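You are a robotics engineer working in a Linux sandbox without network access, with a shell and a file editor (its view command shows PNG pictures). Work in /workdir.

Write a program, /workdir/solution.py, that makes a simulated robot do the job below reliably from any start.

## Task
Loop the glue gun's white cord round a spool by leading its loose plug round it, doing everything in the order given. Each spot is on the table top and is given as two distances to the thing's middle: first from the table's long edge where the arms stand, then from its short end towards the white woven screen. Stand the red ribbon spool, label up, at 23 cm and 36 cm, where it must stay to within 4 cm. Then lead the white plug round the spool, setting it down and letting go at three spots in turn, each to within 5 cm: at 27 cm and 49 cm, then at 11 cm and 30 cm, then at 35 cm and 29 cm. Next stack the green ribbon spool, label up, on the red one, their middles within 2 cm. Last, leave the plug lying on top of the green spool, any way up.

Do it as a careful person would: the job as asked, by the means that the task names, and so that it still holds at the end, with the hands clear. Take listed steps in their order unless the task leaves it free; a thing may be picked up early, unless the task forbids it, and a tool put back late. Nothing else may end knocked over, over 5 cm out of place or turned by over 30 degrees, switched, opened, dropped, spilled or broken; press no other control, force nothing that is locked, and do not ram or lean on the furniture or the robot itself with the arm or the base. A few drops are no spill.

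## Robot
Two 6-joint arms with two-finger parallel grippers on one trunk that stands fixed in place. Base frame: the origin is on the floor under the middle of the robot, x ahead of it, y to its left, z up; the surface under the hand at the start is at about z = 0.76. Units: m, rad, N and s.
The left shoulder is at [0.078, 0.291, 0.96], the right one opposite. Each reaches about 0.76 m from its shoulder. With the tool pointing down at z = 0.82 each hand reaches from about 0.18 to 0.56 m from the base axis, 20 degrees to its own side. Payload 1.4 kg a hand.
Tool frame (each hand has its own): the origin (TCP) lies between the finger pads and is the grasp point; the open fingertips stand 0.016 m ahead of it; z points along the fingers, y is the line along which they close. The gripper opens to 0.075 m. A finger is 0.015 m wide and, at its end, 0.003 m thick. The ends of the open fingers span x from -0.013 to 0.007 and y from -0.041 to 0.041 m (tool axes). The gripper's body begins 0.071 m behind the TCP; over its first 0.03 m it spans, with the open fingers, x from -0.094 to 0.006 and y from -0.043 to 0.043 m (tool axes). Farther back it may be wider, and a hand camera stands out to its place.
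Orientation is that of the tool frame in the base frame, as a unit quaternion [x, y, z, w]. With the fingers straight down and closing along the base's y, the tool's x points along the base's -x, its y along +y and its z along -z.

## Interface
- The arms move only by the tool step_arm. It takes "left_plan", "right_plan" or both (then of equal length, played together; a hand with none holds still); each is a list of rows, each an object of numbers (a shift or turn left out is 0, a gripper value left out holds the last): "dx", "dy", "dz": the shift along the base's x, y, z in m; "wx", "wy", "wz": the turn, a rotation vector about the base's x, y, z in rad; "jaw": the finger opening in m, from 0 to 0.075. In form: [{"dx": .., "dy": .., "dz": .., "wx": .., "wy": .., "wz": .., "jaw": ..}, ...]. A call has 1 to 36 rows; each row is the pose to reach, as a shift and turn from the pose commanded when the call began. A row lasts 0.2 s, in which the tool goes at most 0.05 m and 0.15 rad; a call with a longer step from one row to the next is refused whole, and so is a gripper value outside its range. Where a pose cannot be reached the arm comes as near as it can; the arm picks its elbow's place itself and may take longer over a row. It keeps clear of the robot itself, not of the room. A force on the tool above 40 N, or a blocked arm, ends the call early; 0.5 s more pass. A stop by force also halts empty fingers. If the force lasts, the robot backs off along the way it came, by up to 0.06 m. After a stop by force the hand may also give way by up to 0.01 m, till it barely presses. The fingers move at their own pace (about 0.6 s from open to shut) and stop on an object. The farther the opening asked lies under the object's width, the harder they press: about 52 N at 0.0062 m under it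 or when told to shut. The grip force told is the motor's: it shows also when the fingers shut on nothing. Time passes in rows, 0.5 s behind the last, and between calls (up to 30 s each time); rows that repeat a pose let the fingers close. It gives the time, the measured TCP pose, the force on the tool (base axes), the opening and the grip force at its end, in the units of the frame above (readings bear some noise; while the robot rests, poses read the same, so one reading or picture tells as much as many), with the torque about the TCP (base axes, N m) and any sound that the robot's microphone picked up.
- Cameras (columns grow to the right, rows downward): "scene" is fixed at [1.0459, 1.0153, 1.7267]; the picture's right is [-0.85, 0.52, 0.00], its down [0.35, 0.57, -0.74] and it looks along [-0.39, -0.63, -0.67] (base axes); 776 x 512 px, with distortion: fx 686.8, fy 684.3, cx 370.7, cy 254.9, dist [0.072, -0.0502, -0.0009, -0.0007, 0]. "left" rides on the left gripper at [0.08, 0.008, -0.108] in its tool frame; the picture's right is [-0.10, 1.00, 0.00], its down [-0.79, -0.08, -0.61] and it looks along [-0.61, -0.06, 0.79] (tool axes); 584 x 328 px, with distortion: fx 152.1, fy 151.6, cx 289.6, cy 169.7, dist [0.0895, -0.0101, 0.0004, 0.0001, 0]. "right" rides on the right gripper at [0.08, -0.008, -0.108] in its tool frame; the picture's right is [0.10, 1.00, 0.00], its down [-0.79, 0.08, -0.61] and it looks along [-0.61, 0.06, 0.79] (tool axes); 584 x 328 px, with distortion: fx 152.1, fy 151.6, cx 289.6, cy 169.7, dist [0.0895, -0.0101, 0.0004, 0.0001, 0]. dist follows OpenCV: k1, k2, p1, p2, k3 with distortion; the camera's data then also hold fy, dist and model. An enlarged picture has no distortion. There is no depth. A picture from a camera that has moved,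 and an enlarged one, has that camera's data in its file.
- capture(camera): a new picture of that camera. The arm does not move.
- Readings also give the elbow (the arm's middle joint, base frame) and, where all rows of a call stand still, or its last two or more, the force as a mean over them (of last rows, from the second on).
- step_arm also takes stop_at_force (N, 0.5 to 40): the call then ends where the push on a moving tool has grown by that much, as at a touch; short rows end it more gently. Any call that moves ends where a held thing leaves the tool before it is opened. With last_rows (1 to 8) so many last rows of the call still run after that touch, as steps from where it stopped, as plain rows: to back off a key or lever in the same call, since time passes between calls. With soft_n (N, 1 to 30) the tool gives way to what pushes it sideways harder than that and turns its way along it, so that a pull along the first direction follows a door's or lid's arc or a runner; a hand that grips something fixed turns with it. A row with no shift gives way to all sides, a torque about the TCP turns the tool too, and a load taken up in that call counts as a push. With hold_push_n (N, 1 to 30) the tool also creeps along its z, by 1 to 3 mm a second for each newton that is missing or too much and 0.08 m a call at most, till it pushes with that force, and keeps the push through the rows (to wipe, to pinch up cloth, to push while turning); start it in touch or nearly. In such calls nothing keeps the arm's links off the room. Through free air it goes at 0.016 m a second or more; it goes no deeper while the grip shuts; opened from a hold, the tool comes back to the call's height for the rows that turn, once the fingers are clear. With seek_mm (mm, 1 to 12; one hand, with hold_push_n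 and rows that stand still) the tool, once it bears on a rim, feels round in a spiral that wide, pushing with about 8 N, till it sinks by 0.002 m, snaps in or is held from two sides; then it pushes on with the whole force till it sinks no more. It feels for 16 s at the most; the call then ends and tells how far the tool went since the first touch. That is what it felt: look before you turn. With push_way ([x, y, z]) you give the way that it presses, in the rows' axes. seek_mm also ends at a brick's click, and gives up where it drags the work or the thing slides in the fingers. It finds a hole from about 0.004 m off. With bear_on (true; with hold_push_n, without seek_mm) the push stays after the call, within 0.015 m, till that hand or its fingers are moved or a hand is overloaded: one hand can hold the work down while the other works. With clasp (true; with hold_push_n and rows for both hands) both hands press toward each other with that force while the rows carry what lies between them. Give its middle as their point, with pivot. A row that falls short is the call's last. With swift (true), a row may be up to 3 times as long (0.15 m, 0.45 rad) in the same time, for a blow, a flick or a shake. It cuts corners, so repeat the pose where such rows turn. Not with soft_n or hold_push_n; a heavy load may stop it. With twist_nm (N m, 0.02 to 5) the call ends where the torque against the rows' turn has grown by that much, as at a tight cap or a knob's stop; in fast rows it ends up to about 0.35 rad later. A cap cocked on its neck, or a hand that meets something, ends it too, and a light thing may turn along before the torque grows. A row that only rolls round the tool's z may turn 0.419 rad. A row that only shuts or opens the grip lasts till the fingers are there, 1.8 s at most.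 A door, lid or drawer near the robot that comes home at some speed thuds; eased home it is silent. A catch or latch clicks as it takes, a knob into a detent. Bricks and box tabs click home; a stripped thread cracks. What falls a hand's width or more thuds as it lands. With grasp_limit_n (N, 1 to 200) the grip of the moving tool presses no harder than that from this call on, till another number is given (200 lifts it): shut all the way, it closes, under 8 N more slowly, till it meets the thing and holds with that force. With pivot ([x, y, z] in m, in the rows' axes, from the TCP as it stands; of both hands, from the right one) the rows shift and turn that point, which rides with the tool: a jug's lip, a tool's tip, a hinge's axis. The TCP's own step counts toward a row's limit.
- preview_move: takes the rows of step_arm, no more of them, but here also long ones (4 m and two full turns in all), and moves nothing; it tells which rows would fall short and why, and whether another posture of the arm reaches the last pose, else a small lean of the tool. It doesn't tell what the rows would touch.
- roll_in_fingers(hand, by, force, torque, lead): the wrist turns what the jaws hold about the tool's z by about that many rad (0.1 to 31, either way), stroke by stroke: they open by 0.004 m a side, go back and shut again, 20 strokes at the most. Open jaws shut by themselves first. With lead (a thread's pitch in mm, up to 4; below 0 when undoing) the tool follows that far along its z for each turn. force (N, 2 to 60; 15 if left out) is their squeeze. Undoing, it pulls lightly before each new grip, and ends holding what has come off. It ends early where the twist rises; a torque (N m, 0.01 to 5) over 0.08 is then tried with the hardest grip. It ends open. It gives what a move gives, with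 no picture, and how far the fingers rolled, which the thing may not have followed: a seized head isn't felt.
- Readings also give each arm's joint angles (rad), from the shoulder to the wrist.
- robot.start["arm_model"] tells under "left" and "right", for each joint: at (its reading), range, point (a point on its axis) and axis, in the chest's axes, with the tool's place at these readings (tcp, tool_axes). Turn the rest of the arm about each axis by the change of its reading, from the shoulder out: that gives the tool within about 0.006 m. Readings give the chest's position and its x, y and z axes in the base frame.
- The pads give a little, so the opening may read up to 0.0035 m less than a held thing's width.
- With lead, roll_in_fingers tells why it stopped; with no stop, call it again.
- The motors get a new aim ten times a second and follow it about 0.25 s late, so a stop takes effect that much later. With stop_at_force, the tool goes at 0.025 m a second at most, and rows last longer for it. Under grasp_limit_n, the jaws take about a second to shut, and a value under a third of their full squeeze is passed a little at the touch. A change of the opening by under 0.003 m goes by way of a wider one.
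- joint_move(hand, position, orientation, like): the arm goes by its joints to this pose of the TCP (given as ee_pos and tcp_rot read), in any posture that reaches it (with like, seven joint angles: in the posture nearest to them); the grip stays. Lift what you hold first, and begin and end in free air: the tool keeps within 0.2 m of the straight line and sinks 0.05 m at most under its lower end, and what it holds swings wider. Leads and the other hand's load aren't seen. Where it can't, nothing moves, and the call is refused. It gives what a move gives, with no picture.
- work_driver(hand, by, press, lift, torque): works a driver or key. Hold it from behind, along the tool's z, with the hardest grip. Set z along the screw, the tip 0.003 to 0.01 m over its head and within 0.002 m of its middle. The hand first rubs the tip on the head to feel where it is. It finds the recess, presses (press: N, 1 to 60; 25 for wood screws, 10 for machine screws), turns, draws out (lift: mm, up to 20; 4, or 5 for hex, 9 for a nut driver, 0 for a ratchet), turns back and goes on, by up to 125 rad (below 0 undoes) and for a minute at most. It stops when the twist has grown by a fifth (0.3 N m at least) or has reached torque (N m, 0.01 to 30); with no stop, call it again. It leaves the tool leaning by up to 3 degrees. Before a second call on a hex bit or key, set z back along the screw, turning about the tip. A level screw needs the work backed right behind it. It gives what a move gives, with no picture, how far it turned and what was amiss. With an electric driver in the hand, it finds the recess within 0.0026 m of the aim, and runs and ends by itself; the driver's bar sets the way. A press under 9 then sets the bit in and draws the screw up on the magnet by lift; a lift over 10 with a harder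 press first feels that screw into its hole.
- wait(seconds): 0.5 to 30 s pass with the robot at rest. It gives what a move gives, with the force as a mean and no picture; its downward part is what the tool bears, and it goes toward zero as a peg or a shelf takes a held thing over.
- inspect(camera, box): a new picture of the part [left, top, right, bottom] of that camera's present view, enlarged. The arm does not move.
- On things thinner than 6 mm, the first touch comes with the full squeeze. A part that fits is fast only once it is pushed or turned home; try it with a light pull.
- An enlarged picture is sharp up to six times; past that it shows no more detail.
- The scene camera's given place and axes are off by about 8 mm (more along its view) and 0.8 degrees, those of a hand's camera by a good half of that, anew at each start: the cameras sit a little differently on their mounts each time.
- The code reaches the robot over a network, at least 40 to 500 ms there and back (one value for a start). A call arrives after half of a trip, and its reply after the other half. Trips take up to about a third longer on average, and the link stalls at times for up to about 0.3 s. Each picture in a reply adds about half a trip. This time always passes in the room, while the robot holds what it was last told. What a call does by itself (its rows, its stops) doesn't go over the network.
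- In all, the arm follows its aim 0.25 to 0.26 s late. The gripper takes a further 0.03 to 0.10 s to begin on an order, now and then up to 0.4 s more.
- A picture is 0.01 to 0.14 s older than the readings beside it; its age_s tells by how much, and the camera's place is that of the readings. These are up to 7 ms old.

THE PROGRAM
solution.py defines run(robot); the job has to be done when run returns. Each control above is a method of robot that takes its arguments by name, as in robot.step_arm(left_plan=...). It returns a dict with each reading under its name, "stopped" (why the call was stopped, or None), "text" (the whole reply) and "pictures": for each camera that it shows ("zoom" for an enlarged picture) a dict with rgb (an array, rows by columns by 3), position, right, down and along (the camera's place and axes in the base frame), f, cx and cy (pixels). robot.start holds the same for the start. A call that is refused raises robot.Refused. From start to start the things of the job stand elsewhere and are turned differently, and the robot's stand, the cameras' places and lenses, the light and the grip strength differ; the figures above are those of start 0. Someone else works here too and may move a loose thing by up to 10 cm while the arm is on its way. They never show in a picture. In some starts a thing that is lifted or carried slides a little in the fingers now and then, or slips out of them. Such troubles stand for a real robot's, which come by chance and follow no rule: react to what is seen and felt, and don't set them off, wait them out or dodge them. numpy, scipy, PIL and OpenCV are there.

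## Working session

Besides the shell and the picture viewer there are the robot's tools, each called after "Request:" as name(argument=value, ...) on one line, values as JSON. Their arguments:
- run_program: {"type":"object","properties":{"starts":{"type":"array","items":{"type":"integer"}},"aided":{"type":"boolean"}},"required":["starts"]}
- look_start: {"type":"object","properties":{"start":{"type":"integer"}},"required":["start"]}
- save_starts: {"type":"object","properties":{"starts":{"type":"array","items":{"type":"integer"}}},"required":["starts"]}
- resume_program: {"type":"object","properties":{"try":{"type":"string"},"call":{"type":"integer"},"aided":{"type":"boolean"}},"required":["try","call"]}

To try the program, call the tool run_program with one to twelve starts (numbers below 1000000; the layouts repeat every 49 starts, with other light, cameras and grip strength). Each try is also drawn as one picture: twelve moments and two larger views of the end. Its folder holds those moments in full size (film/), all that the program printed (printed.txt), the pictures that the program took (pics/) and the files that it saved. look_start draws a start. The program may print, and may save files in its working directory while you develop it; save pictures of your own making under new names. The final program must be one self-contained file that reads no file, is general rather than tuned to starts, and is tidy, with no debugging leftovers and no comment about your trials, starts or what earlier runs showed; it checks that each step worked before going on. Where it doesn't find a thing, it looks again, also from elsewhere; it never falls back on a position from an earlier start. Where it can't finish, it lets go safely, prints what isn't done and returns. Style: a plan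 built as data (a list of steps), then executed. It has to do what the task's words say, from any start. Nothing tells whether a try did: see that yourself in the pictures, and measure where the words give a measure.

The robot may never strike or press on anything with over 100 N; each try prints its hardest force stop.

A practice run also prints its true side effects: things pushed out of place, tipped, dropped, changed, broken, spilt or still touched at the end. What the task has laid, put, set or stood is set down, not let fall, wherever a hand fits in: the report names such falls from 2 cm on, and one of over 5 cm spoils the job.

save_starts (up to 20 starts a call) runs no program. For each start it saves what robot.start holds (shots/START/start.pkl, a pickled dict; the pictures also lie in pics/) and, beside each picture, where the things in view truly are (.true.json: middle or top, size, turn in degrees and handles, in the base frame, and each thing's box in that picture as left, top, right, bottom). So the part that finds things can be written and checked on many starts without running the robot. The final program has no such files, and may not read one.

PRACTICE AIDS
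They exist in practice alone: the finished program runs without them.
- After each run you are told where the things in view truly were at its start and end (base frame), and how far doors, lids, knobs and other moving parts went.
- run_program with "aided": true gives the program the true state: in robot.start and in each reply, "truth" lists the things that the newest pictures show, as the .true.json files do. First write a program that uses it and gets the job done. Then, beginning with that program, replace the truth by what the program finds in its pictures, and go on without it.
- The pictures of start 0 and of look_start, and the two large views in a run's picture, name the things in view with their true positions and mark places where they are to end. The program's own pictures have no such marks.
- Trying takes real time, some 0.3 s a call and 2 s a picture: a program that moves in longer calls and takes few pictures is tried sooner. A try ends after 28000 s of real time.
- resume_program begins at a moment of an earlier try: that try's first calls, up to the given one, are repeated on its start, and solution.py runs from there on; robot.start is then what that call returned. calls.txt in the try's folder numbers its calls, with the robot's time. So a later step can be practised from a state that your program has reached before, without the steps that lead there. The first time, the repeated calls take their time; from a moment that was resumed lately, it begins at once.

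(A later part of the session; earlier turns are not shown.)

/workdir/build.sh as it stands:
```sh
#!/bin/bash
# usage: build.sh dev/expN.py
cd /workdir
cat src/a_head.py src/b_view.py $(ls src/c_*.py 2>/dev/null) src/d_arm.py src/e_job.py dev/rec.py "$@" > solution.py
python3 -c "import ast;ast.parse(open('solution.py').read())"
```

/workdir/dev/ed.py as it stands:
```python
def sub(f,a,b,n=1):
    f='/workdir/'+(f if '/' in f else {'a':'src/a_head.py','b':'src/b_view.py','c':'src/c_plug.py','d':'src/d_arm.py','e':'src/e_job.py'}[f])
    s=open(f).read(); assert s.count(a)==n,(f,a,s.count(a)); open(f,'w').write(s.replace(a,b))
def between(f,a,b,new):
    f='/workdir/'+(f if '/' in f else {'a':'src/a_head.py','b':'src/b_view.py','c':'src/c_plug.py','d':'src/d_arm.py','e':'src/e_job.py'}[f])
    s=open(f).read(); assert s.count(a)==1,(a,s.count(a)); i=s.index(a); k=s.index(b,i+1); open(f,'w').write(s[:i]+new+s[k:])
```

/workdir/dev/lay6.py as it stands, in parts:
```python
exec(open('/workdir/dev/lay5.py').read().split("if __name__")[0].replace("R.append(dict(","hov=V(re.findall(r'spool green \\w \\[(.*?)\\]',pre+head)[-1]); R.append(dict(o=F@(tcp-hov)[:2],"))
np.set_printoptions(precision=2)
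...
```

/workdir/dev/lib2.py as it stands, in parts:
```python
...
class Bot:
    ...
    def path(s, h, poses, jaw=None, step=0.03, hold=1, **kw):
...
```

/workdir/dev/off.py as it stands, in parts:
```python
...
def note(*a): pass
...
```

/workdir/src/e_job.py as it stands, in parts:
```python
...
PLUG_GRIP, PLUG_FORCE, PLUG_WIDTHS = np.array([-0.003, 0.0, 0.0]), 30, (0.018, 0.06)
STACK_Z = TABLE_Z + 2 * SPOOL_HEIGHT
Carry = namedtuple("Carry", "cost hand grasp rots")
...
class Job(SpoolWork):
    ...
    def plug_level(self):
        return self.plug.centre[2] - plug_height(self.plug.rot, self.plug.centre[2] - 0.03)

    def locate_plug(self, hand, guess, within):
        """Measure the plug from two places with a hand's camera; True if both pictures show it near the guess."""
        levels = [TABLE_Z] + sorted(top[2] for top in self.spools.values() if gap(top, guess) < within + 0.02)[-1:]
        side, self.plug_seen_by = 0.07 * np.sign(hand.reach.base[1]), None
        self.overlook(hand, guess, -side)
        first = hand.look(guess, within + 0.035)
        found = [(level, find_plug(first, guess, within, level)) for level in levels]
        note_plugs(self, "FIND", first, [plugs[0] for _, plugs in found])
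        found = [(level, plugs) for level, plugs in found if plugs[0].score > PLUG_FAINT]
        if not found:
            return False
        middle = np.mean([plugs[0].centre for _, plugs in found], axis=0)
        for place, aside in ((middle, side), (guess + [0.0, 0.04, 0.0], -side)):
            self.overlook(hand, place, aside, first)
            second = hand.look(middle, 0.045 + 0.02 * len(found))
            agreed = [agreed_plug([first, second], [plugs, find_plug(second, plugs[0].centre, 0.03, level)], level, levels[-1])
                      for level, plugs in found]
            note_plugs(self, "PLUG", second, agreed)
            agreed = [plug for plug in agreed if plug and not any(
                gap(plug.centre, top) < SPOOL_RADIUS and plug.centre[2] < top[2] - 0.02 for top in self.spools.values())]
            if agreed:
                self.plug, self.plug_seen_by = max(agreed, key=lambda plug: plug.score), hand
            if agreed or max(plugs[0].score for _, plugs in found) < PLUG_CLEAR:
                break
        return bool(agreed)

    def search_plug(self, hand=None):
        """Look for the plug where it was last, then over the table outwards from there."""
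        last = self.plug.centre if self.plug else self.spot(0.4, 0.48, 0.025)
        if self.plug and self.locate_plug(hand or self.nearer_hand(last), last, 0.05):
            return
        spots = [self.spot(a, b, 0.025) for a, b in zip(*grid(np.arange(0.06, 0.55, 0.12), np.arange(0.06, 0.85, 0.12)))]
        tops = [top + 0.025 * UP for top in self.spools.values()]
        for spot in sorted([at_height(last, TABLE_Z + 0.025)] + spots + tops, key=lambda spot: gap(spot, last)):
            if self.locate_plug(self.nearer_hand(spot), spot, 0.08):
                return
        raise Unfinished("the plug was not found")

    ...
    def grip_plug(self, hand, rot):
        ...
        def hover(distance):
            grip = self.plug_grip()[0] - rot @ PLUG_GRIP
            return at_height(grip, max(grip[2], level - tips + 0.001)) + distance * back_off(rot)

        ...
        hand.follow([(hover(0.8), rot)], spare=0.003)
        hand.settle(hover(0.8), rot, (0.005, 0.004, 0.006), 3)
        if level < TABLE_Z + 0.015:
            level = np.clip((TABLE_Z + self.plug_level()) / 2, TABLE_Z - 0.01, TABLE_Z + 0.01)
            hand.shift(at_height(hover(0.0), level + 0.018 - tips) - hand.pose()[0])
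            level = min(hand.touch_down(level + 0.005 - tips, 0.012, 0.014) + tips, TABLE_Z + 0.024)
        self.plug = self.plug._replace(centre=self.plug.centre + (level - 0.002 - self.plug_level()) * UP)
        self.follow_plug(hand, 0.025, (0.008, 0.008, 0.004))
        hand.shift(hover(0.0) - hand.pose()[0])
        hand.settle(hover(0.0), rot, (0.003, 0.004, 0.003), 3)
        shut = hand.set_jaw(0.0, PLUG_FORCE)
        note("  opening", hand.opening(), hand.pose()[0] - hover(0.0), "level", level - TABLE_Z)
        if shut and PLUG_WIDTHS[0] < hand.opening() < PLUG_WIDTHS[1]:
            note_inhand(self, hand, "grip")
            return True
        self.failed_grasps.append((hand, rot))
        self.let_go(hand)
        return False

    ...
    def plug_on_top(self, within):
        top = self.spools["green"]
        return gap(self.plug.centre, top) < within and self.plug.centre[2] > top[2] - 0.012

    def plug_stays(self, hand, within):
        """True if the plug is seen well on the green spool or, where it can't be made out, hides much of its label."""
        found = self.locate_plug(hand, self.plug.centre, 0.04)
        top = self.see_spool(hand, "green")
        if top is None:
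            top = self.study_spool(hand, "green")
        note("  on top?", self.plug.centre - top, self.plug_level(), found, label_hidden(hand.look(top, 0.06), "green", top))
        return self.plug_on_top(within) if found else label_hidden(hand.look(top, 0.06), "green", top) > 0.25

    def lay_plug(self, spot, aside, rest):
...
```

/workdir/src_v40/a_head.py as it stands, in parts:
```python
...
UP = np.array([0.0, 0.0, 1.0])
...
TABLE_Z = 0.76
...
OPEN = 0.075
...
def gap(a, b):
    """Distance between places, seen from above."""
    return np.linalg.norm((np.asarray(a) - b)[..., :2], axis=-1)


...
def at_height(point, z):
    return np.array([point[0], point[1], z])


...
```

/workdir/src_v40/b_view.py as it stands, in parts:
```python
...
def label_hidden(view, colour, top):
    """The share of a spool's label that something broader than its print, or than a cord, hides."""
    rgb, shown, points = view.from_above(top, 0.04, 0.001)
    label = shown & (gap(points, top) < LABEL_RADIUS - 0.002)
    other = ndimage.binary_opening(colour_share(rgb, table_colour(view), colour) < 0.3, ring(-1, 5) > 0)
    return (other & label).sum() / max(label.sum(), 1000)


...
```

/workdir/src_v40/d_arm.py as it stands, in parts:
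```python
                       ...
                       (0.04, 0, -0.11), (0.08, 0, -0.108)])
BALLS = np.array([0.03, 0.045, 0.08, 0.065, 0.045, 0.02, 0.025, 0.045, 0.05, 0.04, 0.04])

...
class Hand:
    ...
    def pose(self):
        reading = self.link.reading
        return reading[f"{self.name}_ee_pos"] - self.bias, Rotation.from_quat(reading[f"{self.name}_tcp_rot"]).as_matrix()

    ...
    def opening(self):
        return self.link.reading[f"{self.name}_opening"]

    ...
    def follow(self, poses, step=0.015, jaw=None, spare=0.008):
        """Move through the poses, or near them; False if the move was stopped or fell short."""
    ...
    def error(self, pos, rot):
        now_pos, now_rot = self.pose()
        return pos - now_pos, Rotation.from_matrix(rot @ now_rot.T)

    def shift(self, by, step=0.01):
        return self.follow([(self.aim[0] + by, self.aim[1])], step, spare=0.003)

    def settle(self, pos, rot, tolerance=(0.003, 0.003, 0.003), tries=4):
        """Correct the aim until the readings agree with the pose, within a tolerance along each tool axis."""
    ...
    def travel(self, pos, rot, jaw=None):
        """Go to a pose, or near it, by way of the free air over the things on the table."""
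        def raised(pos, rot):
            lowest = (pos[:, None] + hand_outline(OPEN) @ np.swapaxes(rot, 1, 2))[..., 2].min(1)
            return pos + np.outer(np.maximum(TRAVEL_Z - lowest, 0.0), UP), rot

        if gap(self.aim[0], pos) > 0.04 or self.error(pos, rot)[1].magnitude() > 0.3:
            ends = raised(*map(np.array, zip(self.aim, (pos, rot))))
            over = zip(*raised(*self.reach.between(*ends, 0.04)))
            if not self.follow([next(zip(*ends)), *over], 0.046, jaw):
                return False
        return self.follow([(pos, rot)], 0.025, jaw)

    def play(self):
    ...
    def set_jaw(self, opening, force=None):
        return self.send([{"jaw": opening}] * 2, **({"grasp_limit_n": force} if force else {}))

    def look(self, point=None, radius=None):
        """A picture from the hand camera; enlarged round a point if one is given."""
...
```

```bash
cd /workdir; rm -rf src_v41; cp -r src src_v41; python3 - <<'E'
import sys; sys.path.insert(0,'/workdir/dev')
from ed import *
sub('d',"BALLS = np.array([0.03, 0.045, 0.08, 0.065, 0.045, 0.02, 0.025, 0.045, 0.05, 0.04, 0.04])","BALLS = np.array([0.03, 0.045, 0.08, 0.065, 0.045, 0.02, 0.03, 0.045, 0.05, 0.04, 0.04])")
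sub('d','''        if gap(self.aim[0], pos) > 0.04 or self.error(pos, rot)[1].magnitude() > 0.3:
            ends = raised(*map(np.array, zip(self.aim, (pos, rot))))
            over = zip(*raised(*self.reach.between(*ends, 0.04)))
            if not self.follow([next(zip(*ends)), *over], 0.046, jaw):
                return False
        return self.follow([(pos, rot)], 0.025, jaw)
''','''        far = gap(self.aim[0], pos) > 0.04 or self.error(pos, rot)[1].magnitude() > 0.3
        for _ in range(3 * far):
            ends = raised(*map(np.array, zip(self.aim, (pos, rot))))
            over = zip(*raised(*self.reach.between(*ends, 0.04)))
            if self.follow([next(zip(*ends)), *over], 0.046, jaw):
                break
            # If the robot's own body bars the way, the hand steps away from that and sets out again.
            if "robot's body" not in self.link.reading["text"] or not self.shift(np.array([0.015, 0.0, 0.015])):
                return False
        return self.follow([(pos, rot)], 0.025, jaw)
''')
sub('e','''        for spot in sorted([at_height(last, TABLE_Z + 0.025)] + spots + tops, key=lambda spot: gap(spot, last)):
            if''','''        spots = sorted([at_height(last, TABLE_Z + 0.025)] + spots + tops, key=lambda spot: gap(spot, last))
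        for spot in spots + spots[:6]:
            if''')
sub('e','"""Look for the plug where it was last, then over the table outwards from there."""','"""Look for the plug where it was last, then over the table outwards from there, then near there again."""')
sub('e','''        hand.shift(hover(0.0) - hand.pose()[0])
        hand.settle(hover(0.0), rot, (0.003, 0.004, 0.003), 3)
        shut = hand.set_jaw(0.0, PLUG_FORCE)
        note("  opening", hand.opening(), hand.pose()[0] - hover(0.0), "level", level - TABLE_Z)
''','''        for rise in (0.0, 0.007):
            hand.shift(hover(0.0) + rise * UP - hand.pose()[0])
            hand.settle(hover(0.0) + rise * UP, rot, (0.003, 0.004, 0.003), 3)
            shut = hand.set_jaw(0.0, PLUG_FORCE)
            note("  opening", hand.opening(), hand.pose()[0] - hover(0.0), "level", level - TABLE_Z)
            if rise or hand.opening() < PIN_TIP_WIDTH:
                break
            hand.set_jaw(OPEN)
''')
sub('e','''STACK_Z = TABLE_Z''','''PIN_TIP_WIDTH = 0.044  # a wider grip has caught the tip of one pin, and is taken again a little higher
STACK_Z = TABLE_Z''')
sub('e','''        return self.plug_on_top(within) if found else label_hidden(hand.look(top, 0.06), "green", top) > 0.25
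''','''        if not found:
            return label_hidden(hand.look(top, 0.06), "green", top) > 0.25
        overhang = max(top[2] - 0.012 - self.plug_level(), 0.0)
        return self.plug_on_top(within - overhang / 2)
''')
E
./build.sh dev/x.py; python3 -c "print([ (s,s%49) for s in (810013,810062,810111,800017,800066,800164,800033,800029,600003,67890)])"
```

```text
[(810013, 43), (810062, 43), (810111, 43), (800017, 43), (800066, 43), (800164, 43), (800033, 10), (800029, 6), (600003, 47), (67890, 25)]
```

Request:
run_program(starts=[810013,810062,810111,800017,800066,800164,800033,800029,600003,67890], aided=true)

```text
start 810013: the program ran to its end; ended at 882 s after 556 calls; force stops 0; side effects: plaque was pushed out of place; slat was pushed out of place; picture: runs/046_start810013/film.png
truly, at the start (base frame, m): ribbon spool middle [0.513, -0.094, 0.777], turned 46.0 degrees; craft table far end top [0.55, 0.23, 0.76], turned 0.0 degrees; glue gun plug middle [0.675, -0.026, 0.78], turned -41.0 degrees; craft table top [0.66, -0.5, 0.76], turned 0.0 degrees; ribbon spool middle [0.292, -0.176, 0.777], turned -105.0 degrees; small wooden block middle [0.33, -0.33, 0.765], turned 0.0 degrees; small wooden block middle [0.41, -0.33, 0.765], turned 0.0 degrees; small wooden block middle [0.25, -0.33, 0.765], turned 0.0 degrees; craft adhesive tube middle [0.52, -0.23, 0.771], turned 90.0 degrees; adhesive tube cap middle [0.582, -0.23, 0.779], turned 90.0 degrees; small wooden block middle [0.45, -0.41, 0.765], turned 0.0 degrees; wooden plaque middle [0.55, -0.33, 0.767], turned 0.0 degrees; candle holder middle [0.318, -0.506, 0.822], turned 0.0 degrees; round glass plate middle [0.32, -0.51, 0.762], turned 0.0 degrees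; square base board middle [0.545, -0.47, 0.766], turned 0.0 degrees; wooden slat middle [0.723, -0.13, 0.773], turned 90.0 degrees
truly, at the end (base frame, m): ribbon spool middle [0.419, 0.107, 0.777], turned 72.0 degrees; craft table far end top [0.55, 0.23, 0.76], turned 0.0 degrees; glue gun plug middle [0.438, 0.095, 0.842], turned -40.0 degrees; craft table top [0.66, -0.5, 0.76], turned 0.0 degrees; ribbon spool middle [0.418, 0.102, 0.811], turned -82.0 degrees; candle holder middle [0.318, -0.506, 0.822], turned 0.0 degrees; round glass plate middle [0.32, -0.51, 0.762], turned 0.0 degrees; small wooden block middle [0.25, -0.33, 0.765], turned 0.0 degrees; small wooden block middle [0.33, -0.33, 0.765], turned 0.0 degrees; small wooden block middle [0.389, -0.339, 0.765], turned -3.0 degrees; small wooden block middle [0.45, -0.41, 0.765], turned 0.0 degrees; wooden plaque middle [0.493, -0.335, 0.767], turned 21.0 degrees; square base board middle [0.545, -0.47, 0.766], turned 0.0 degrees; craft adhesive tube middle [0.5, -0.224, 0.771], turned 99.0 degrees; wooden slat middle [0.237, -0.82, 0.773], turned 90.0 degrees; wooden slat middle [0.286, -0.82, 0.773], turned 90.0 degrees
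truly, parts that move: glue gun trigger turns from 0 (shut) to 20 (open) degrees: -0 at the start, -0 to -0 on the way, -0 at the end; loaded glue stick slides from 0 (shut) to 134 (open) mm: 0 at the start, 0 to 0 on the way, 0 at the end; glue gun stand turns from 0 (shut) to 120 (open) degrees: -0 at the start, -0 to -0 on the way, -0 at the end

start 810062: the program ran to its end; ended at 703 s after 434 calls; force stops 0; side effects: none; picture: runs/046_start810062/film.png
truly, at the start (base frame, m): ribbon spool middle [0.513, -0.094, 0.777], turned 46.0 degrees; craft table far end top [0.55, 0.23, 0.76], turned 0.0 degrees; glue gun plug middle [0.675, -0.026, 0.78], turned -41.0 degrees; craft table top [0.66, -0.5, 0.76], turned 0.0 degrees; ribbon spool middle [0.292, -0.176, 0.777], turned -105.0 degrees; small wooden block middle [0.33, -0.33, 0.765], turned 0.0 degrees; small wooden block middle [0.25, -0.33, 0.765], turned 0.0 degrees; small wooden block middle [0.41, -0.33, 0.765], turned 0.0 degrees; craft adhesive tube middle [0.52, -0.23, 0.771], turned 90.0 degrees; adhesive tube cap middle [0.582, -0.23, 0.779], turned 90.0 degrees; small wooden block middle [0.45, -0.41, 0.765], turned 0.0 degrees; wooden plaque middle [0.55, -0.33, 0.767], turned 0.0 degrees; candle holder middle [0.318, -0.506, 0.822], turned 0.0 degrees; round glass plate middle [0.32, -0.51, 0.762], turned 0.0 degrees
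truly, at the end (base frame, m): ribbon spool middle [0.422, 0.108, 0.777], turned 68.0 degrees; craft table far end top [0.55, 0.23, 0.76], turned 0.0 degrees; glue gun plug middle [0.422, 0.096, 0.847], turned -45.0 degrees; craft table top [0.66, -0.5, 0.76], turned 0.0 degrees; ribbon spool middle [0.426, 0.107, 0.811], turned -73.0 degrees; candle holder middle [0.318, -0.506, 0.822], turned 0.0 degrees; round glass plate middle [0.32, -0.51, 0.762], turned 0.0 degrees; small wooden block middle [0.25, -0.33, 0.765], turned 0.0 degrees; small wooden block middle [0.33, -0.33, 0.765], turned 0.0 degrees; small wooden block middle [0.41, -0.33, 0.765], turned 0.0 degrees; small wooden block middle [0.45, -0.41, 0.765], turned 0.0 degrees; square base board middle [0.545, -0.47, 0.766], turned 0.0 degrees; wooden plaque middle [0.55, -0.33, 0.767], turned 0.0 degrees; wooden slat middle [0.237, -0.82, 0.773], turned 90.0 degrees; wooden slat middle [0.286, -0.82, 0.773], turned 90.0 degrees; craft adhesive tube middle [0.52, -0.23, 0.771], turned 90.0 degrees
truly, parts that move: glue gun stand turns from 0 (shut) to 120 (open) degrees: -0 at the start, -0 to -0 on the way, -0 at the end; glue gun trigger turns from 0 (shut) to 20 (open) degrees: -0 at the start, -0 to -0 on the way, -0 at the end; loaded glue stick slides from 0 (shut) to 134 (open) mm: 0 at the start, 0 to 0 on the way, 0 at the end

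start 810111: the program ran to its end; ended at 927 s after 533 calls; force stops 0; side effects: none; picture: runs/046_start810111/film.png
truly, at the start (base frame, m): ribbon spool middle [0.513, -0.094, 0.777], turned 46.0 degrees; craft table far end top [0.55, 0.23, 0.76], turned 0.0 degrees; glue gun plug middle [0.675, -0.026, 0.78], turned -41.0 degrees; craft table top [0.66, -0.5, 0.76], turned 0.0 degrees; ribbon spool middle [0.292, -0.176, 0.777], turned -105.0 degrees; small wooden block middle [0.33, -0.33, 0.765], turned 0.0 degrees; small wooden block middle [0.25, -0.33, 0.765], turned 0.0 degrees; small wooden block middle [0.41, -0.33, 0.765], turned 0.0 degrees; craft adhesive tube middle [0.52, -0.23, 0.771], turned 90.0 degrees; adhesive tube cap middle [0.582, -0.23, 0.779], turned 90.0 degrees; small wooden block middle [0.45, -0.41, 0.765], turned 0.0 degrees; wooden plaque middle [0.55, -0.33, 0.767], turned 0.0 degrees; candle holder middle [0.318, -0.506, 0.822], turned 0.0 degrees; round glass plate middle [0.32, -0.51, 0.762], turned 0.0 degrees
truly, at the end (base frame, m): ribbon spool middle [0.418, 0.099, 0.777], turned 67.0 degrees; craft table far end top [0.55, 0.23, 0.76], turned 0.0 degrees; glue gun plug middle [0.405, 0.075, 0.848], turned -40.0 degrees; craft table top [0.66, -0.5, 0.76], turned 0.0 degrees; ribbon spool middle [0.415, 0.091, 0.811], turned -71.0 degrees; candle holder middle [0.318, -0.506, 0.822], turned 0.0 degrees; round glass plate middle [0.32, -0.51, 0.762], turned 0.0 degrees; small wooden block middle [0.25, -0.33, 0.765], turned 0.0 degrees; small wooden block middle [0.33, -0.33, 0.765], turned 0.0 degrees; small wooden block middle [0.41, -0.33, 0.765], turned 0.0 degrees; small wooden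 block middle [0.45, -0.41, 0.765], turned 0.0 degrees; square base board middle [0.545, -0.47, 0.766], turned 0.0 degrees; wooden plaque middle [0.55, -0.33, 0.767], turned 0.0 degrees; wooden slat middle [0.237, -0.82, 0.773], turned 90.0 degrees; wooden slat middle [0.286, -0.82, 0.773], turned 90.0 degrees; craft adhesive tube middle [0.52, -0.23, 0.771], turned 90.0 degrees
truly, parts that move: glue gun trigger turns from 0 (shut) to 20 (open) degrees: -0 at the start, -0 to -0 on the way, -0 at the end; loaded glue stick slides from 0 (shut) to 134 (open) mm: 0 at the start, 0 to 0 on the way, 0 at the end; glue gun stand turns from 0 (shut) to 120 (open) degrees: -0 at the start, -0 to -0 on the way, -0 at the end

start 800017: the program ran to its end; ended at 624 s after 375 calls; force stops 0; side effects: none; picture: runs/046_start800017/film.png
truly, at the start (base frame, m): ribbon spool middle [0.513, -0.094, 0.777], turned 46.0 degrees; craft table far end top [0.55, 0.23, 0.76], turned 0.0 degrees; glue gun plug middle [0.675, -0.026, 0.78], turned -41.0 degrees; craft table top [0.66, -0.5, 0.76], turned 0.0 degrees; ribbon spool middle [0.292, -0.176, 0.777], turned -105.0 degrees; candle holder middle [0.318, -0.506, 0.822], turned 0.0 degrees; round glass plate middle [0.32, -0.51, 0.762], turned 0.0 degrees; small wooden block middle [0.45, -0.41, 0.765], turned 0.0 degrees; small wooden block middle [0.33, -0.33, 0.765], turned 0.0 degrees; small wooden block middle [0.25, -0.33, 0.765], turned 0.0 degrees; small wooden block middle [0.41, -0.33, 0.765], turned 0.0 degrees; square base board middle [0.545, -0.47, 0.766], turned 0.0 degrees; paint brush middle [0.562, -0.6, 0.767], turned -17.0 degrees; stir stick middle [0.538, -0.678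, 0.761], turned 14.0 degrees; wooden slat middle [0.337, -0.82, 0.773], turned 90.0 degrees; wooden slat middle [0.286, -0.82, 0.773], turned 90.0 degrees
truly, at the end (base frame, m): ribbon spool middle [0.422, 0.108, 0.777], turned 68.0 degrees; craft table far end top [0.55, 0.23, 0.76], turned 0.0 degrees; glue gun plug middle [0.435, 0.111, 0.843], turned -40.0 degrees; craft table top [0.66, -0.5, 0.76], turned 0.0 degrees; ribbon spool middle [0.425, 0.107, 0.811], turned -39.0 degrees; candle holder middle [0.318, -0.506, 0.822], turned 0.0 degrees; round glass plate middle [0.32, -0.51, 0.762], turned 0.0 degrees; small wooden block middle [0.25, -0.33, 0.765], turned 0.0 degrees; small wooden block middle [0.33, -0.33, 0.765], turned 0.0 degrees; small wooden block middle [0.41, -0.33, 0.765], turned 0.0 degrees; small wooden block middle [0.45, -0.41, 0.765], turned 0.0 degrees; square base board middle [0.545, -0.47, 0.766], turned 0.0 degrees; wooden plaque middle [0.55, -0.33, 0.767], turned 0.0 degrees; wooden slat middle [0.237, -0.82, 0.773], turned 90.0 degrees; wooden slat middle [0.286, -0.82, 0.773], turned 90.0 degrees; craft adhesive tube middle [0.52, -0.23, 0.771], turned 90.0 degrees
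truly, parts that move: glue gun trigger turns from 0 (shut) to 20 (open) degrees: -0 at the start, -0 to -0 on the way, -0 at the end; loaded glue stick slides from 0 (shut) to 134 (open) mm: 0 at the start, 0 to 0 on the way, 0 at the end; glue gun stand turns from 0 (shut) to 120 (open) degrees: -0 at the start, -0 to -0 on the way, -0 at the end; glue gun switch slides from 0 (shut) to 9 (open) mm: 9 at the start, 9 to 9 on the way, 9 at the end

start 800066: the program ran to its end; ended at 715 s after 431 calls; force stops 0; side effects: none; picture: runs/046_start800066/film.png
truly, at the start (base frame, m): ribbon spool middle [0.513, -0.094, 0.777], turned 46.0 degrees; craft table far end top [0.55, 0.23, 0.76], turned 0.0 degrees; glue gun plug middle [0.675, -0.026, 0.78], turned -41.0 degrees; craft table top [0.66, -0.5, 0.76], turned 0.0 degrees; ribbon spool middle [0.292, -0.176, 0.777], turned -105.0 degrees; candle holder middle [0.318, -0.506, 0.822], turned 0.0 degrees; round glass plate middle [0.32, -0.51, 0.762], turned 0.0 degrees; small wooden block middle [0.45, -0.41, 0.765], turned 0.0 degrees; small wooden block middle [0.33, -0.33, 0.765], turned 0.0 degrees; small wooden block middle [0.25, -0.33, 0.765], turned 0.0 degrees; small wooden block middle [0.41, -0.33, 0.765], turned 0.0 degrees; square base board middle [0.545, -0.47, 0.766], turned 0.0 degrees; paint brush middle [0.562, -0.6, 0.767], turned -17.0 degrees; stir stick middle [0.538, -0.678, 0.761], turned 14.0 degrees; wooden slat middle [0.337, -0.82, 0.773], turned 90.0 degrees; wooden slat middle [0.286, -0.82, 0.773], turned 90.0 degrees
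truly, at the end (base frame, m): ribbon spool middle [0.408, 0.096, 0.777], turned 66.0 degrees; craft table far end top [0.55, 0.23, 0.76], turned 0.0 degrees; glue gun plug middle [0.432, 0.096, 0.842], turned -36.0 degrees; craft table top [0.66, -0.5, 0.76], turned 0.0 degrees; ribbon spool middle [0.413, 0.09, 0.811], turned -76.0 degrees; candle holder middle [0.318, -0.506, 0.822], turned 0.0 degrees; round glass plate middle [0.32, -0.51, 0.762], turned 0.0 degrees; small wooden block middle [0.25, -0.33, 0.765], turned 0.0 degrees; small wooden block middle [0.33, -0.33, 0.765], turned 0.0 degrees; small wooden block middle [0.41, -0.33, 0.765], turned 0.0 degrees; small wooden block middle [0.45, -0.41, 0.765], turned 0.0 degrees; square base board middle [0.545, -0.47, 0.766], turned 0.0 degrees; wooden plaque middle [0.55, -0.33, 0.767], turned 0.0 degrees; wooden slat middle [0.237, -0.82, 0.773], turned 90.0 degrees; wooden slat middle [0.286, -0.82, 0.773], turned 90.0 degrees; craft adhesive tube middle [0.52, -0.23, 0.771], turned 90.0 degrees
truly, parts that move: glue gun stand turns from 0 (shut) to 120 (open) degrees: -0 at the start, -0 to -0 on the way, -0 at the end; glue gun trigger turns from 0 (shut) to 20 (open) degrees: -0 at the start, -0 to -0 on the way, -0 at the end; loaded glue stick slides from 0 (shut) to 134 (open) mm: 0 at the start, 0 to 0 on the way, 0 at the end; glue gun switch slides from 0 (shut) to 9 (open) mm: 9 at the start, 9 to 9 on the way, 9 at the end

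start 800164: the program ran to its end; ended at 744 s after 458 calls; force stops 0; side effects: none; picture: runs/046_start800164/film.png
truly, at the start (base frame, m): ribbon spool middle [0.513, -0.094, 0.777], turned 46.0 degrees; craft table far end top [0.55, 0.23, 0.76], turned 0.0 degrees; glue gun plug middle [0.675, -0.026, 0.78], turned -41.0 degrees; craft table top [0.66, -0.5, 0.76], turned 0.0 degrees; ribbon spool middle [0.292, -0.176, 0.777], turned -105.0 degrees; candle holder middle [0.318, -0.506, 0.822], turned 0.0 degrees; round glass plate middle [0.32, -0.51, 0.762], turned 0.0 degrees; small wooden block middle [0.45, -0.41, 0.765], turned 0.0 degrees; small wooden block middle [0.33, -0.33, 0.765], turned 0.0 degrees; small wooden block middle [0.25, -0.33, 0.765], turned 0.0 degrees; small wooden block middle [0.41, -0.33, 0.765], turned 0.0 degrees; square base board middle [0.545, -0.47, 0.766], turned 0.0 degrees; paint brush middle [0.562, -0.6, 0.767], turned -17.0 degrees; stir stick middle [0.538, -0.678, 0.761], turned 14.0 degrees; wooden slat middle [0.337, -0.82, 0.773], turned 90.0 degrees; wooden slat middle [0.286, -0.82, 0.773], turned 90.0 degrees
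truly, at the end (base frame, m): ribbon spool middle [0.424, 0.11, 0.777], turned 68.0 degrees; craft table far end top [0.55, 0.23, 0.76], turned 0.0 degrees; glue gun plug middle [0.443, 0.108, 0.843], turned -29.0 degrees; craft table top [0.66, -0.5, 0.76], turned 0.0 degrees; ribbon spool middle [0.428, 0.109, 0.811], turned -72.0 degrees; candle holder middle [0.318, -0.506, 0.822], turned 0.0 degrees; round glass plate middle [0.32, -0.51, 0.762], turned 0.0 degrees; small wooden block middle [0.25, -0.33, 0.765], turned 0.0 degrees; small wooden block middle [0.33, -0.33, 0.765], turned 0.0 degrees; small wooden block middle [0.41, -0.33, 0.765], turned 0.0 degrees; small wooden block middle [0.45, -0.41, 0.765], turned 0.0 degrees; square base board middle [0.545, -0.47, 0.766], turned 0.0 degrees; wooden plaque middle [0.55, -0.33, 0.767], turned 0.0 degrees; wooden slat middle [0.237, -0.82, 0.773], turned 90.0 degrees; wooden slat middle [0.286, -0.82, 0.773], turned 90.0 degrees; craft adhesive tube middle [0.52, -0.23, 0.771], turned 90.0 degrees
truly, parts that move: loaded glue stick slides from 0 (shut) to 134 (open) mm: 0 at the start, 0 to 0 on the way, 0 at the end; glue gun stand turns from 0 (shut) to 120 (open) degrees: -0 at the start, -0 to -0 on the way, -0 at the end; glue gun trigger turns from 0 (shut) to 20 (open) degrees: -0 at the start, -0 to -0 on the way, -0 at the end

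start 800033: the program ran to its end; ended at 738 s after 434 calls; force stops 0; side effects: none; picture: runs/046_start800033/film.png
truly, at the start (base frame, m): ribbon spool middle [0.467, -0.124, 0.777], turned 130.0 degrees; craft table far end top [0.5, 0.18, 0.76], turned 0.0 degrees; glue gun plug middle [0.614, -0.102, 0.78], turned -78.0 degrees; craft table top [0.61, -0.55, 0.76], turned 0.0 degrees; ribbon spool middle [0.331, -0.146, 0.777], turned 69.0 degrees; craft adhesive tube middle [0.47, -0.28, 0.771], turned 90.0 degrees; small wooden block middle [0.28, -0.38, 0.765], turned 0.0 degrees; small wooden block middle [0.36, -0.38, 0.765], turned 0.0 degrees; small wooden block middle [0.2, -0.38, 0.765], turned 0.0 degrees; adhesive tube cap middle [0.532, -0.28, 0.779], turned 90.0 degrees; wooden plaque middle [0.5, -0.38, 0.767], turned 0.0 degrees; small wooden block middle [0.4, -0.46, 0.765], turned 0.0 degrees; wooden slat middle [0.673, -0.18, 0.773], turned 90.0 degrees; candle holder middle [0.268, -0.556, 0.822], turned 0.0 degrees
truly, at the end (base frame, m): ribbon spool middle [0.389, 0.03, 0.777], turned 152.0 degrees; craft table far end top [0.5, 0.18, 0.76], turned 0.0 degrees; glue gun plug middle [0.399, 0.024, 0.848], turned 14.0 degrees; craft table top [0.61, -0.55, 0.76], turned 0.0 degrees; ribbon spool middle [0.391, 0.028, 0.811], turned 100.0 degrees; candle holder middle [0.268, -0.556, 0.822], turned 0.0 degrees; small wooden block middle [0.2, -0.38, 0.765], turned 0.0 degrees; small wooden block middle [0.28, -0.38, 0.765], turned 0.0 degrees; round glass plate middle [0.27, -0.56, 0.762], turned 0.0 degrees; small wooden block middle [0.36, -0.38, 0.765], turned 0.0 degrees; small wooden block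 middle [0.4, -0.46, 0.765], turned 0.0 degrees; square base board middle [0.495, -0.52, 0.766], turned 0.0 degrees; wooden plaque middle [0.5, -0.38, 0.767], turned 0.0 degrees; craft adhesive tube middle [0.47, -0.28, 0.771], turned 90.0 degrees; adhesive tube cap middle [0.532, -0.28, 0.779], turned 90.0 degrees; paint brush middle [0.512, -0.65, 0.767], turned -17.0 degrees
truly, parts that move: front screen wing turns from 0 (shut) to 80 (open) degrees: 0 at the start, 0 to 0 on the way, 0 at the end; glue gun stand turns from 0 (shut) to 120 (open) degrees: -0 at the start, -0 to -0 on the way, -0 at the end; glue gun trigger turns from 0 (shut) to 20 (open) degrees: -0 at the start, -0 to -0 on the way, -0 at the end; loaded glue stick slides from 0 (shut) to 134 (open) mm: 0 at the start, 0 to 0 on the way, 0 at the end; glue gun switch slides from 0 (shut) to 9 (open) mm: 9 at the start, 9 to 9 on the way, 9 at the end

start 800029: the program ran to its end; ended at 633 s after 387 calls; force stops 0; side effects: none; picture: runs/046_start800029/film.png
truly, at the start (base frame, m): ribbon spool middle [0.446, -0.087, 0.777], turned 147.0 degrees; craft table far end top [0.55, 0.28, 0.76], turned 0.0 degrees; glue gun plug middle [0.634, -0.002, 0.78], turned -72.0 degrees; craft table top [0.66, -0.45, 0.76], turned 0.0 degrees; ribbon spool middle [0.305, -0.163, 0.777], turned 79.0 degrees; small wooden block middle [0.33, -0.28, 0.765], turned 0.0 degrees; small wooden block middle [0.25, -0.28, 0.765], turned 0.0 degrees; small wooden block middle [0.41, -0.28, 0.765], turned 0.0 degrees; craft adhesive tube middle [0.52, -0.18, 0.771], turned 90.0 degrees; small wooden block middle [0.45, -0.36, 0.765], turned 0.0 degrees; candle holder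 middle [0.318, -0.456, 0.822], turned 0.0 degrees; adhesive tube cap middle [0.582, -0.18, 0.779], turned 90.0 degrees; wooden plaque middle [0.55, -0.28, 0.767], turned 0.0 degrees; round glass plate middle [0.32, -0.46, 0.762], turned 0.0 degrees; square base board middle [0.545, -0.42, 0.766], turned 0.0 degrees
truly, at the end (base frame, m): ribbon spool middle [0.426, 0.133, 0.777], turned 176.0 degrees; craft table far end top [0.55, 0.28, 0.76], turned 0.0 degrees; glue gun plug middle [0.446, 0.125, 0.846], turned -51.0 degrees; craft table top [0.66, -0.45, 0.76], turned 0.0 degrees; ribbon spool middle [0.429, 0.133, 0.811], turned 147.0 degrees; candle holder middle [0.318, -0.456, 0.822], turned 0.0 degrees; round glass plate middle [0.32, -0.46, 0.762], turned 0.0 degrees; small wooden block middle [0.25, -0.28, 0.765], turned 0.0 degrees; small wooden block middle [0.33, -0.28, 0.765], turned 0.0 degrees; small wooden block middle [0.45, -0.36, 0.765], turned 0.0 degrees; small wooden block middle [0.41, -0.28, 0.765], turned 0.0 degrees; wooden slat middle [0.237, -0.77, 0.773], turned 90.0 degrees; wooden slat middle [0.286, -0.77, 0.773], turned 90.0 degrees; square base board middle [0.545, -0.42, 0.766], turned 0.0 degrees; wooden slat middle [0.337, -0.77, 0.773], turned 90.0 degrees; paint brush middle [0.562, -0.55, 0.767], turned -17.0 degrees
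truly, parts that move: glue gun stand turns from 0 (shut) to 120 (open) degrees: -0 at the start, -0 to -0 on the way, -0 at the end; loaded glue stick slides from 0 (shut) to 134 (open) mm: 0 at the start, 0 to 0 on the way, 0 at the end; glue gun trigger turns from 0 (shut) to 20 (open) degrees: -0 at the start, -0 to -0 on the way, -0 at the end; glue gun switch slides from 0 (shut) to 9 (open) mm: 9 at the start, 9 to 9 on the way, 9 at the end

start 600003: the program ran to its end; ended at 723 s after 464 calls; force stops 0; side effects: none; picture: runs/046_start600003/film.png
truly, at the start (base frame, m): ribbon spool middle [0.496, -0.083, 0.777], turned -98.0 degrees; craft table far end top [0.6, 0.23, 0.76], turned 0.0 degrees; glue gun plug middle [0.591, -0.055, 0.78], turned -149.0 degrees; craft table top [0.71, -0.5, 0.76], turned 0.0 degrees; ribbon spool middle [0.35, -0.197, 0.777], turned -174.0 degrees; small wooden block middle [0.3, -0.33, 0.765], turned 0.0 degrees; small wooden block middle [0.38, -0.33, 0.765], turned 0.0 degrees; small wooden block middle [0.46, -0.33, 0.765], turned 0.0 degrees; craft adhesive tube middle [0.57, -0.23, 0.771], turned 90.0 degrees; candle holder middle [0.368, -0.506, 0.822], turned 0.0 degrees; small wooden block middle [0.5, -0.41, 0.765], turned 0.0 degrees; adhesive tube cap middle [0.632, -0.23, 0.779], turned 90.0 degrees; round glass plate middle [0.37, -0.51, 0.762], turned 0.0 degrees; wooden plaque middle [0.6, -0.33, 0.767], turned 0.0 degrees
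truly, at the end (base frame, m): ribbon spool middle [0.473, 0.103, 0.777], turned -81.0 degrees; craft table far end top [0.6, 0.23, 0.76], turned 0.0 degrees; glue gun plug middle [0.48, 0.113, 0.845], turned -156.0 degrees; craft table top [0.71, -0.5, 0.76], turned 0.0 degrees; ribbon spool middle [0.476, 0.104, 0.811], turned -106.0 degrees; candle holder middle [0.368, -0.506, 0.822], turned 0.0 degrees; small wooden block middle [0.3, -0.33, 0.765], turned 0.0 degrees; round glass plate middle [0.37, -0.51, 0.762], turned 0.0 degrees; small wooden block middle [0.38, -0.33, 0.765], turned 0.0 degrees; small wooden block middle [0.46, -0.33, 0.765], turned 0.0 degrees; small wooden block middle [0.5, -0.41, 0.765], turned 0.0 degrees; wooden slat middle [0.287, -0.82, 0.773], turned 90.0 degrees; front screen wing middle [0.044, 0.812, 0.847], turned to 0.0 degrees (shut 0.0, open 80.0); wooden slat middle [0.336, -0.82, 0.773], turned 90.0 degrees; square base board middle [0.595, -0.47, 0.766], turned 0.0 degrees
truly, parts that move: front screen wing turns from 0 (shut) to 80 (open) degrees: 0 at the start, 0 to 0 on the way, 0 at the end; glue gun stand turns from 0 (shut) to 120 (open) degrees: -0 at the start, -0 to -0 on the way, -0 at the end; loaded glue stick slides from 0 (shut) to 134 (open) mm: 0 at the start, 0 to 0 on the way, 0 at the end; glue gun trigger turns from 0 (shut) to 20 (open) degrees: -0 at the start, -0 to -0 on the way, -0 at the end

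start 67890: the program ran to its end; ended at 704 s after 397 calls; force stops 0; side effects: none; picture: runs/046_start67890/film.png
truly, at the start (base frame, m): ribbon spool middle [0.59, -0.093, 0.777], turned 81.0 degrees; craft table far end top [0.6, 0.28, 0.76], turned 0.0 degrees; glue gun plug middle [0.7, 0.026, 0.779], turned 140.0 degrees; craft table top [0.71, -0.45, 0.76], turned 0.0 degrees; ribbon spool middle [0.363, -0.173, 0.777], turned -176.0 degrees; candle holder middle [0.368, -0.456, 0.822], turned 0.0 degrees; round glass plate middle [0.37, -0.46, 0.762], turned 0.0 degrees; small wooden block middle [0.3, -0.28, 0.765], turned 0.0 degrees; small wooden block middle [0.38, -0.28, 0.765], turned 0.0 degrees; small wooden block middle [0.5, -0.36, 0.765], turned 0.0 degrees; small wooden block middle [0.46, -0.28, 0.765], turned 0.0 degrees; wooden slat middle [0.287, -0.77, 0.773], turned 90.0 degrees; wooden slat middle [0.336, -0.77, 0.773], turned 90.0 degrees; wooden slat middle [0.387, -0.77, 0.773], turned 90.0 degrees; square base board middle [0.595, -0.42, 0.766], turned 0.0 degrees; paint brush middle [0.612, -0.55, 0.767], turned -17.0 degrees
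truly, at the end (base frame, m): ribbon spool middle [0.467, 0.132, 0.777], turned 104.0 degrees; craft table far end top [0.6, 0.28, 0.76], turned 0.0 degrees; glue gun plug middle [0.465, 0.13, 0.85], turned 136.0 degrees; craft table top [0.71, -0.45, 0.76], turned 0.0 degrees; ribbon spool middle [0.47, 0.129, 0.811], turned -143.0 degrees; candle holder middle [0.368, -0.456, 0.822], turned 0.0 degrees; round glass plate middle [0.37, -0.46, 0.762], turned 0.0 degrees; small wooden block middle [0.3, -0.28, 0.765], turned 0.0 degrees; small wooden block middle [0.38, -0.28, 0.765], turned 0.0 degrees; small wooden block middle [0.46, -0.28, 0.765], turned 0.0 degrees; small wooden block middle [0.5, -0.36, 0.765], turned 0.0 degrees; wooden slat middle [0.287, -0.77, 0.773], turned 90.0 degrees; wooden slat middle [0.336, -0.77, 0.773], turned 90.0 degrees; wooden slat middle [0.387, -0.77, 0.773], turned 90.0 degrees; square base board middle [0.595, -0.42, 0.766], turned 0.0 degrees
truly, parts that move: glue gun stand turns from 0 (shut) to 120 (open) degrees: -0 at the start, -0 to -0 on the way, -0 at the end; loaded glue stick slides from 0 (shut) to 134 (open) mm: 0 at the start, 0 to 0 on the way, 0 at the end; glue gun trigger turns from 0 (shut) to 20 (open) degrees: -0 at the start, -0 to -0 on the way, -0 at the end
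```

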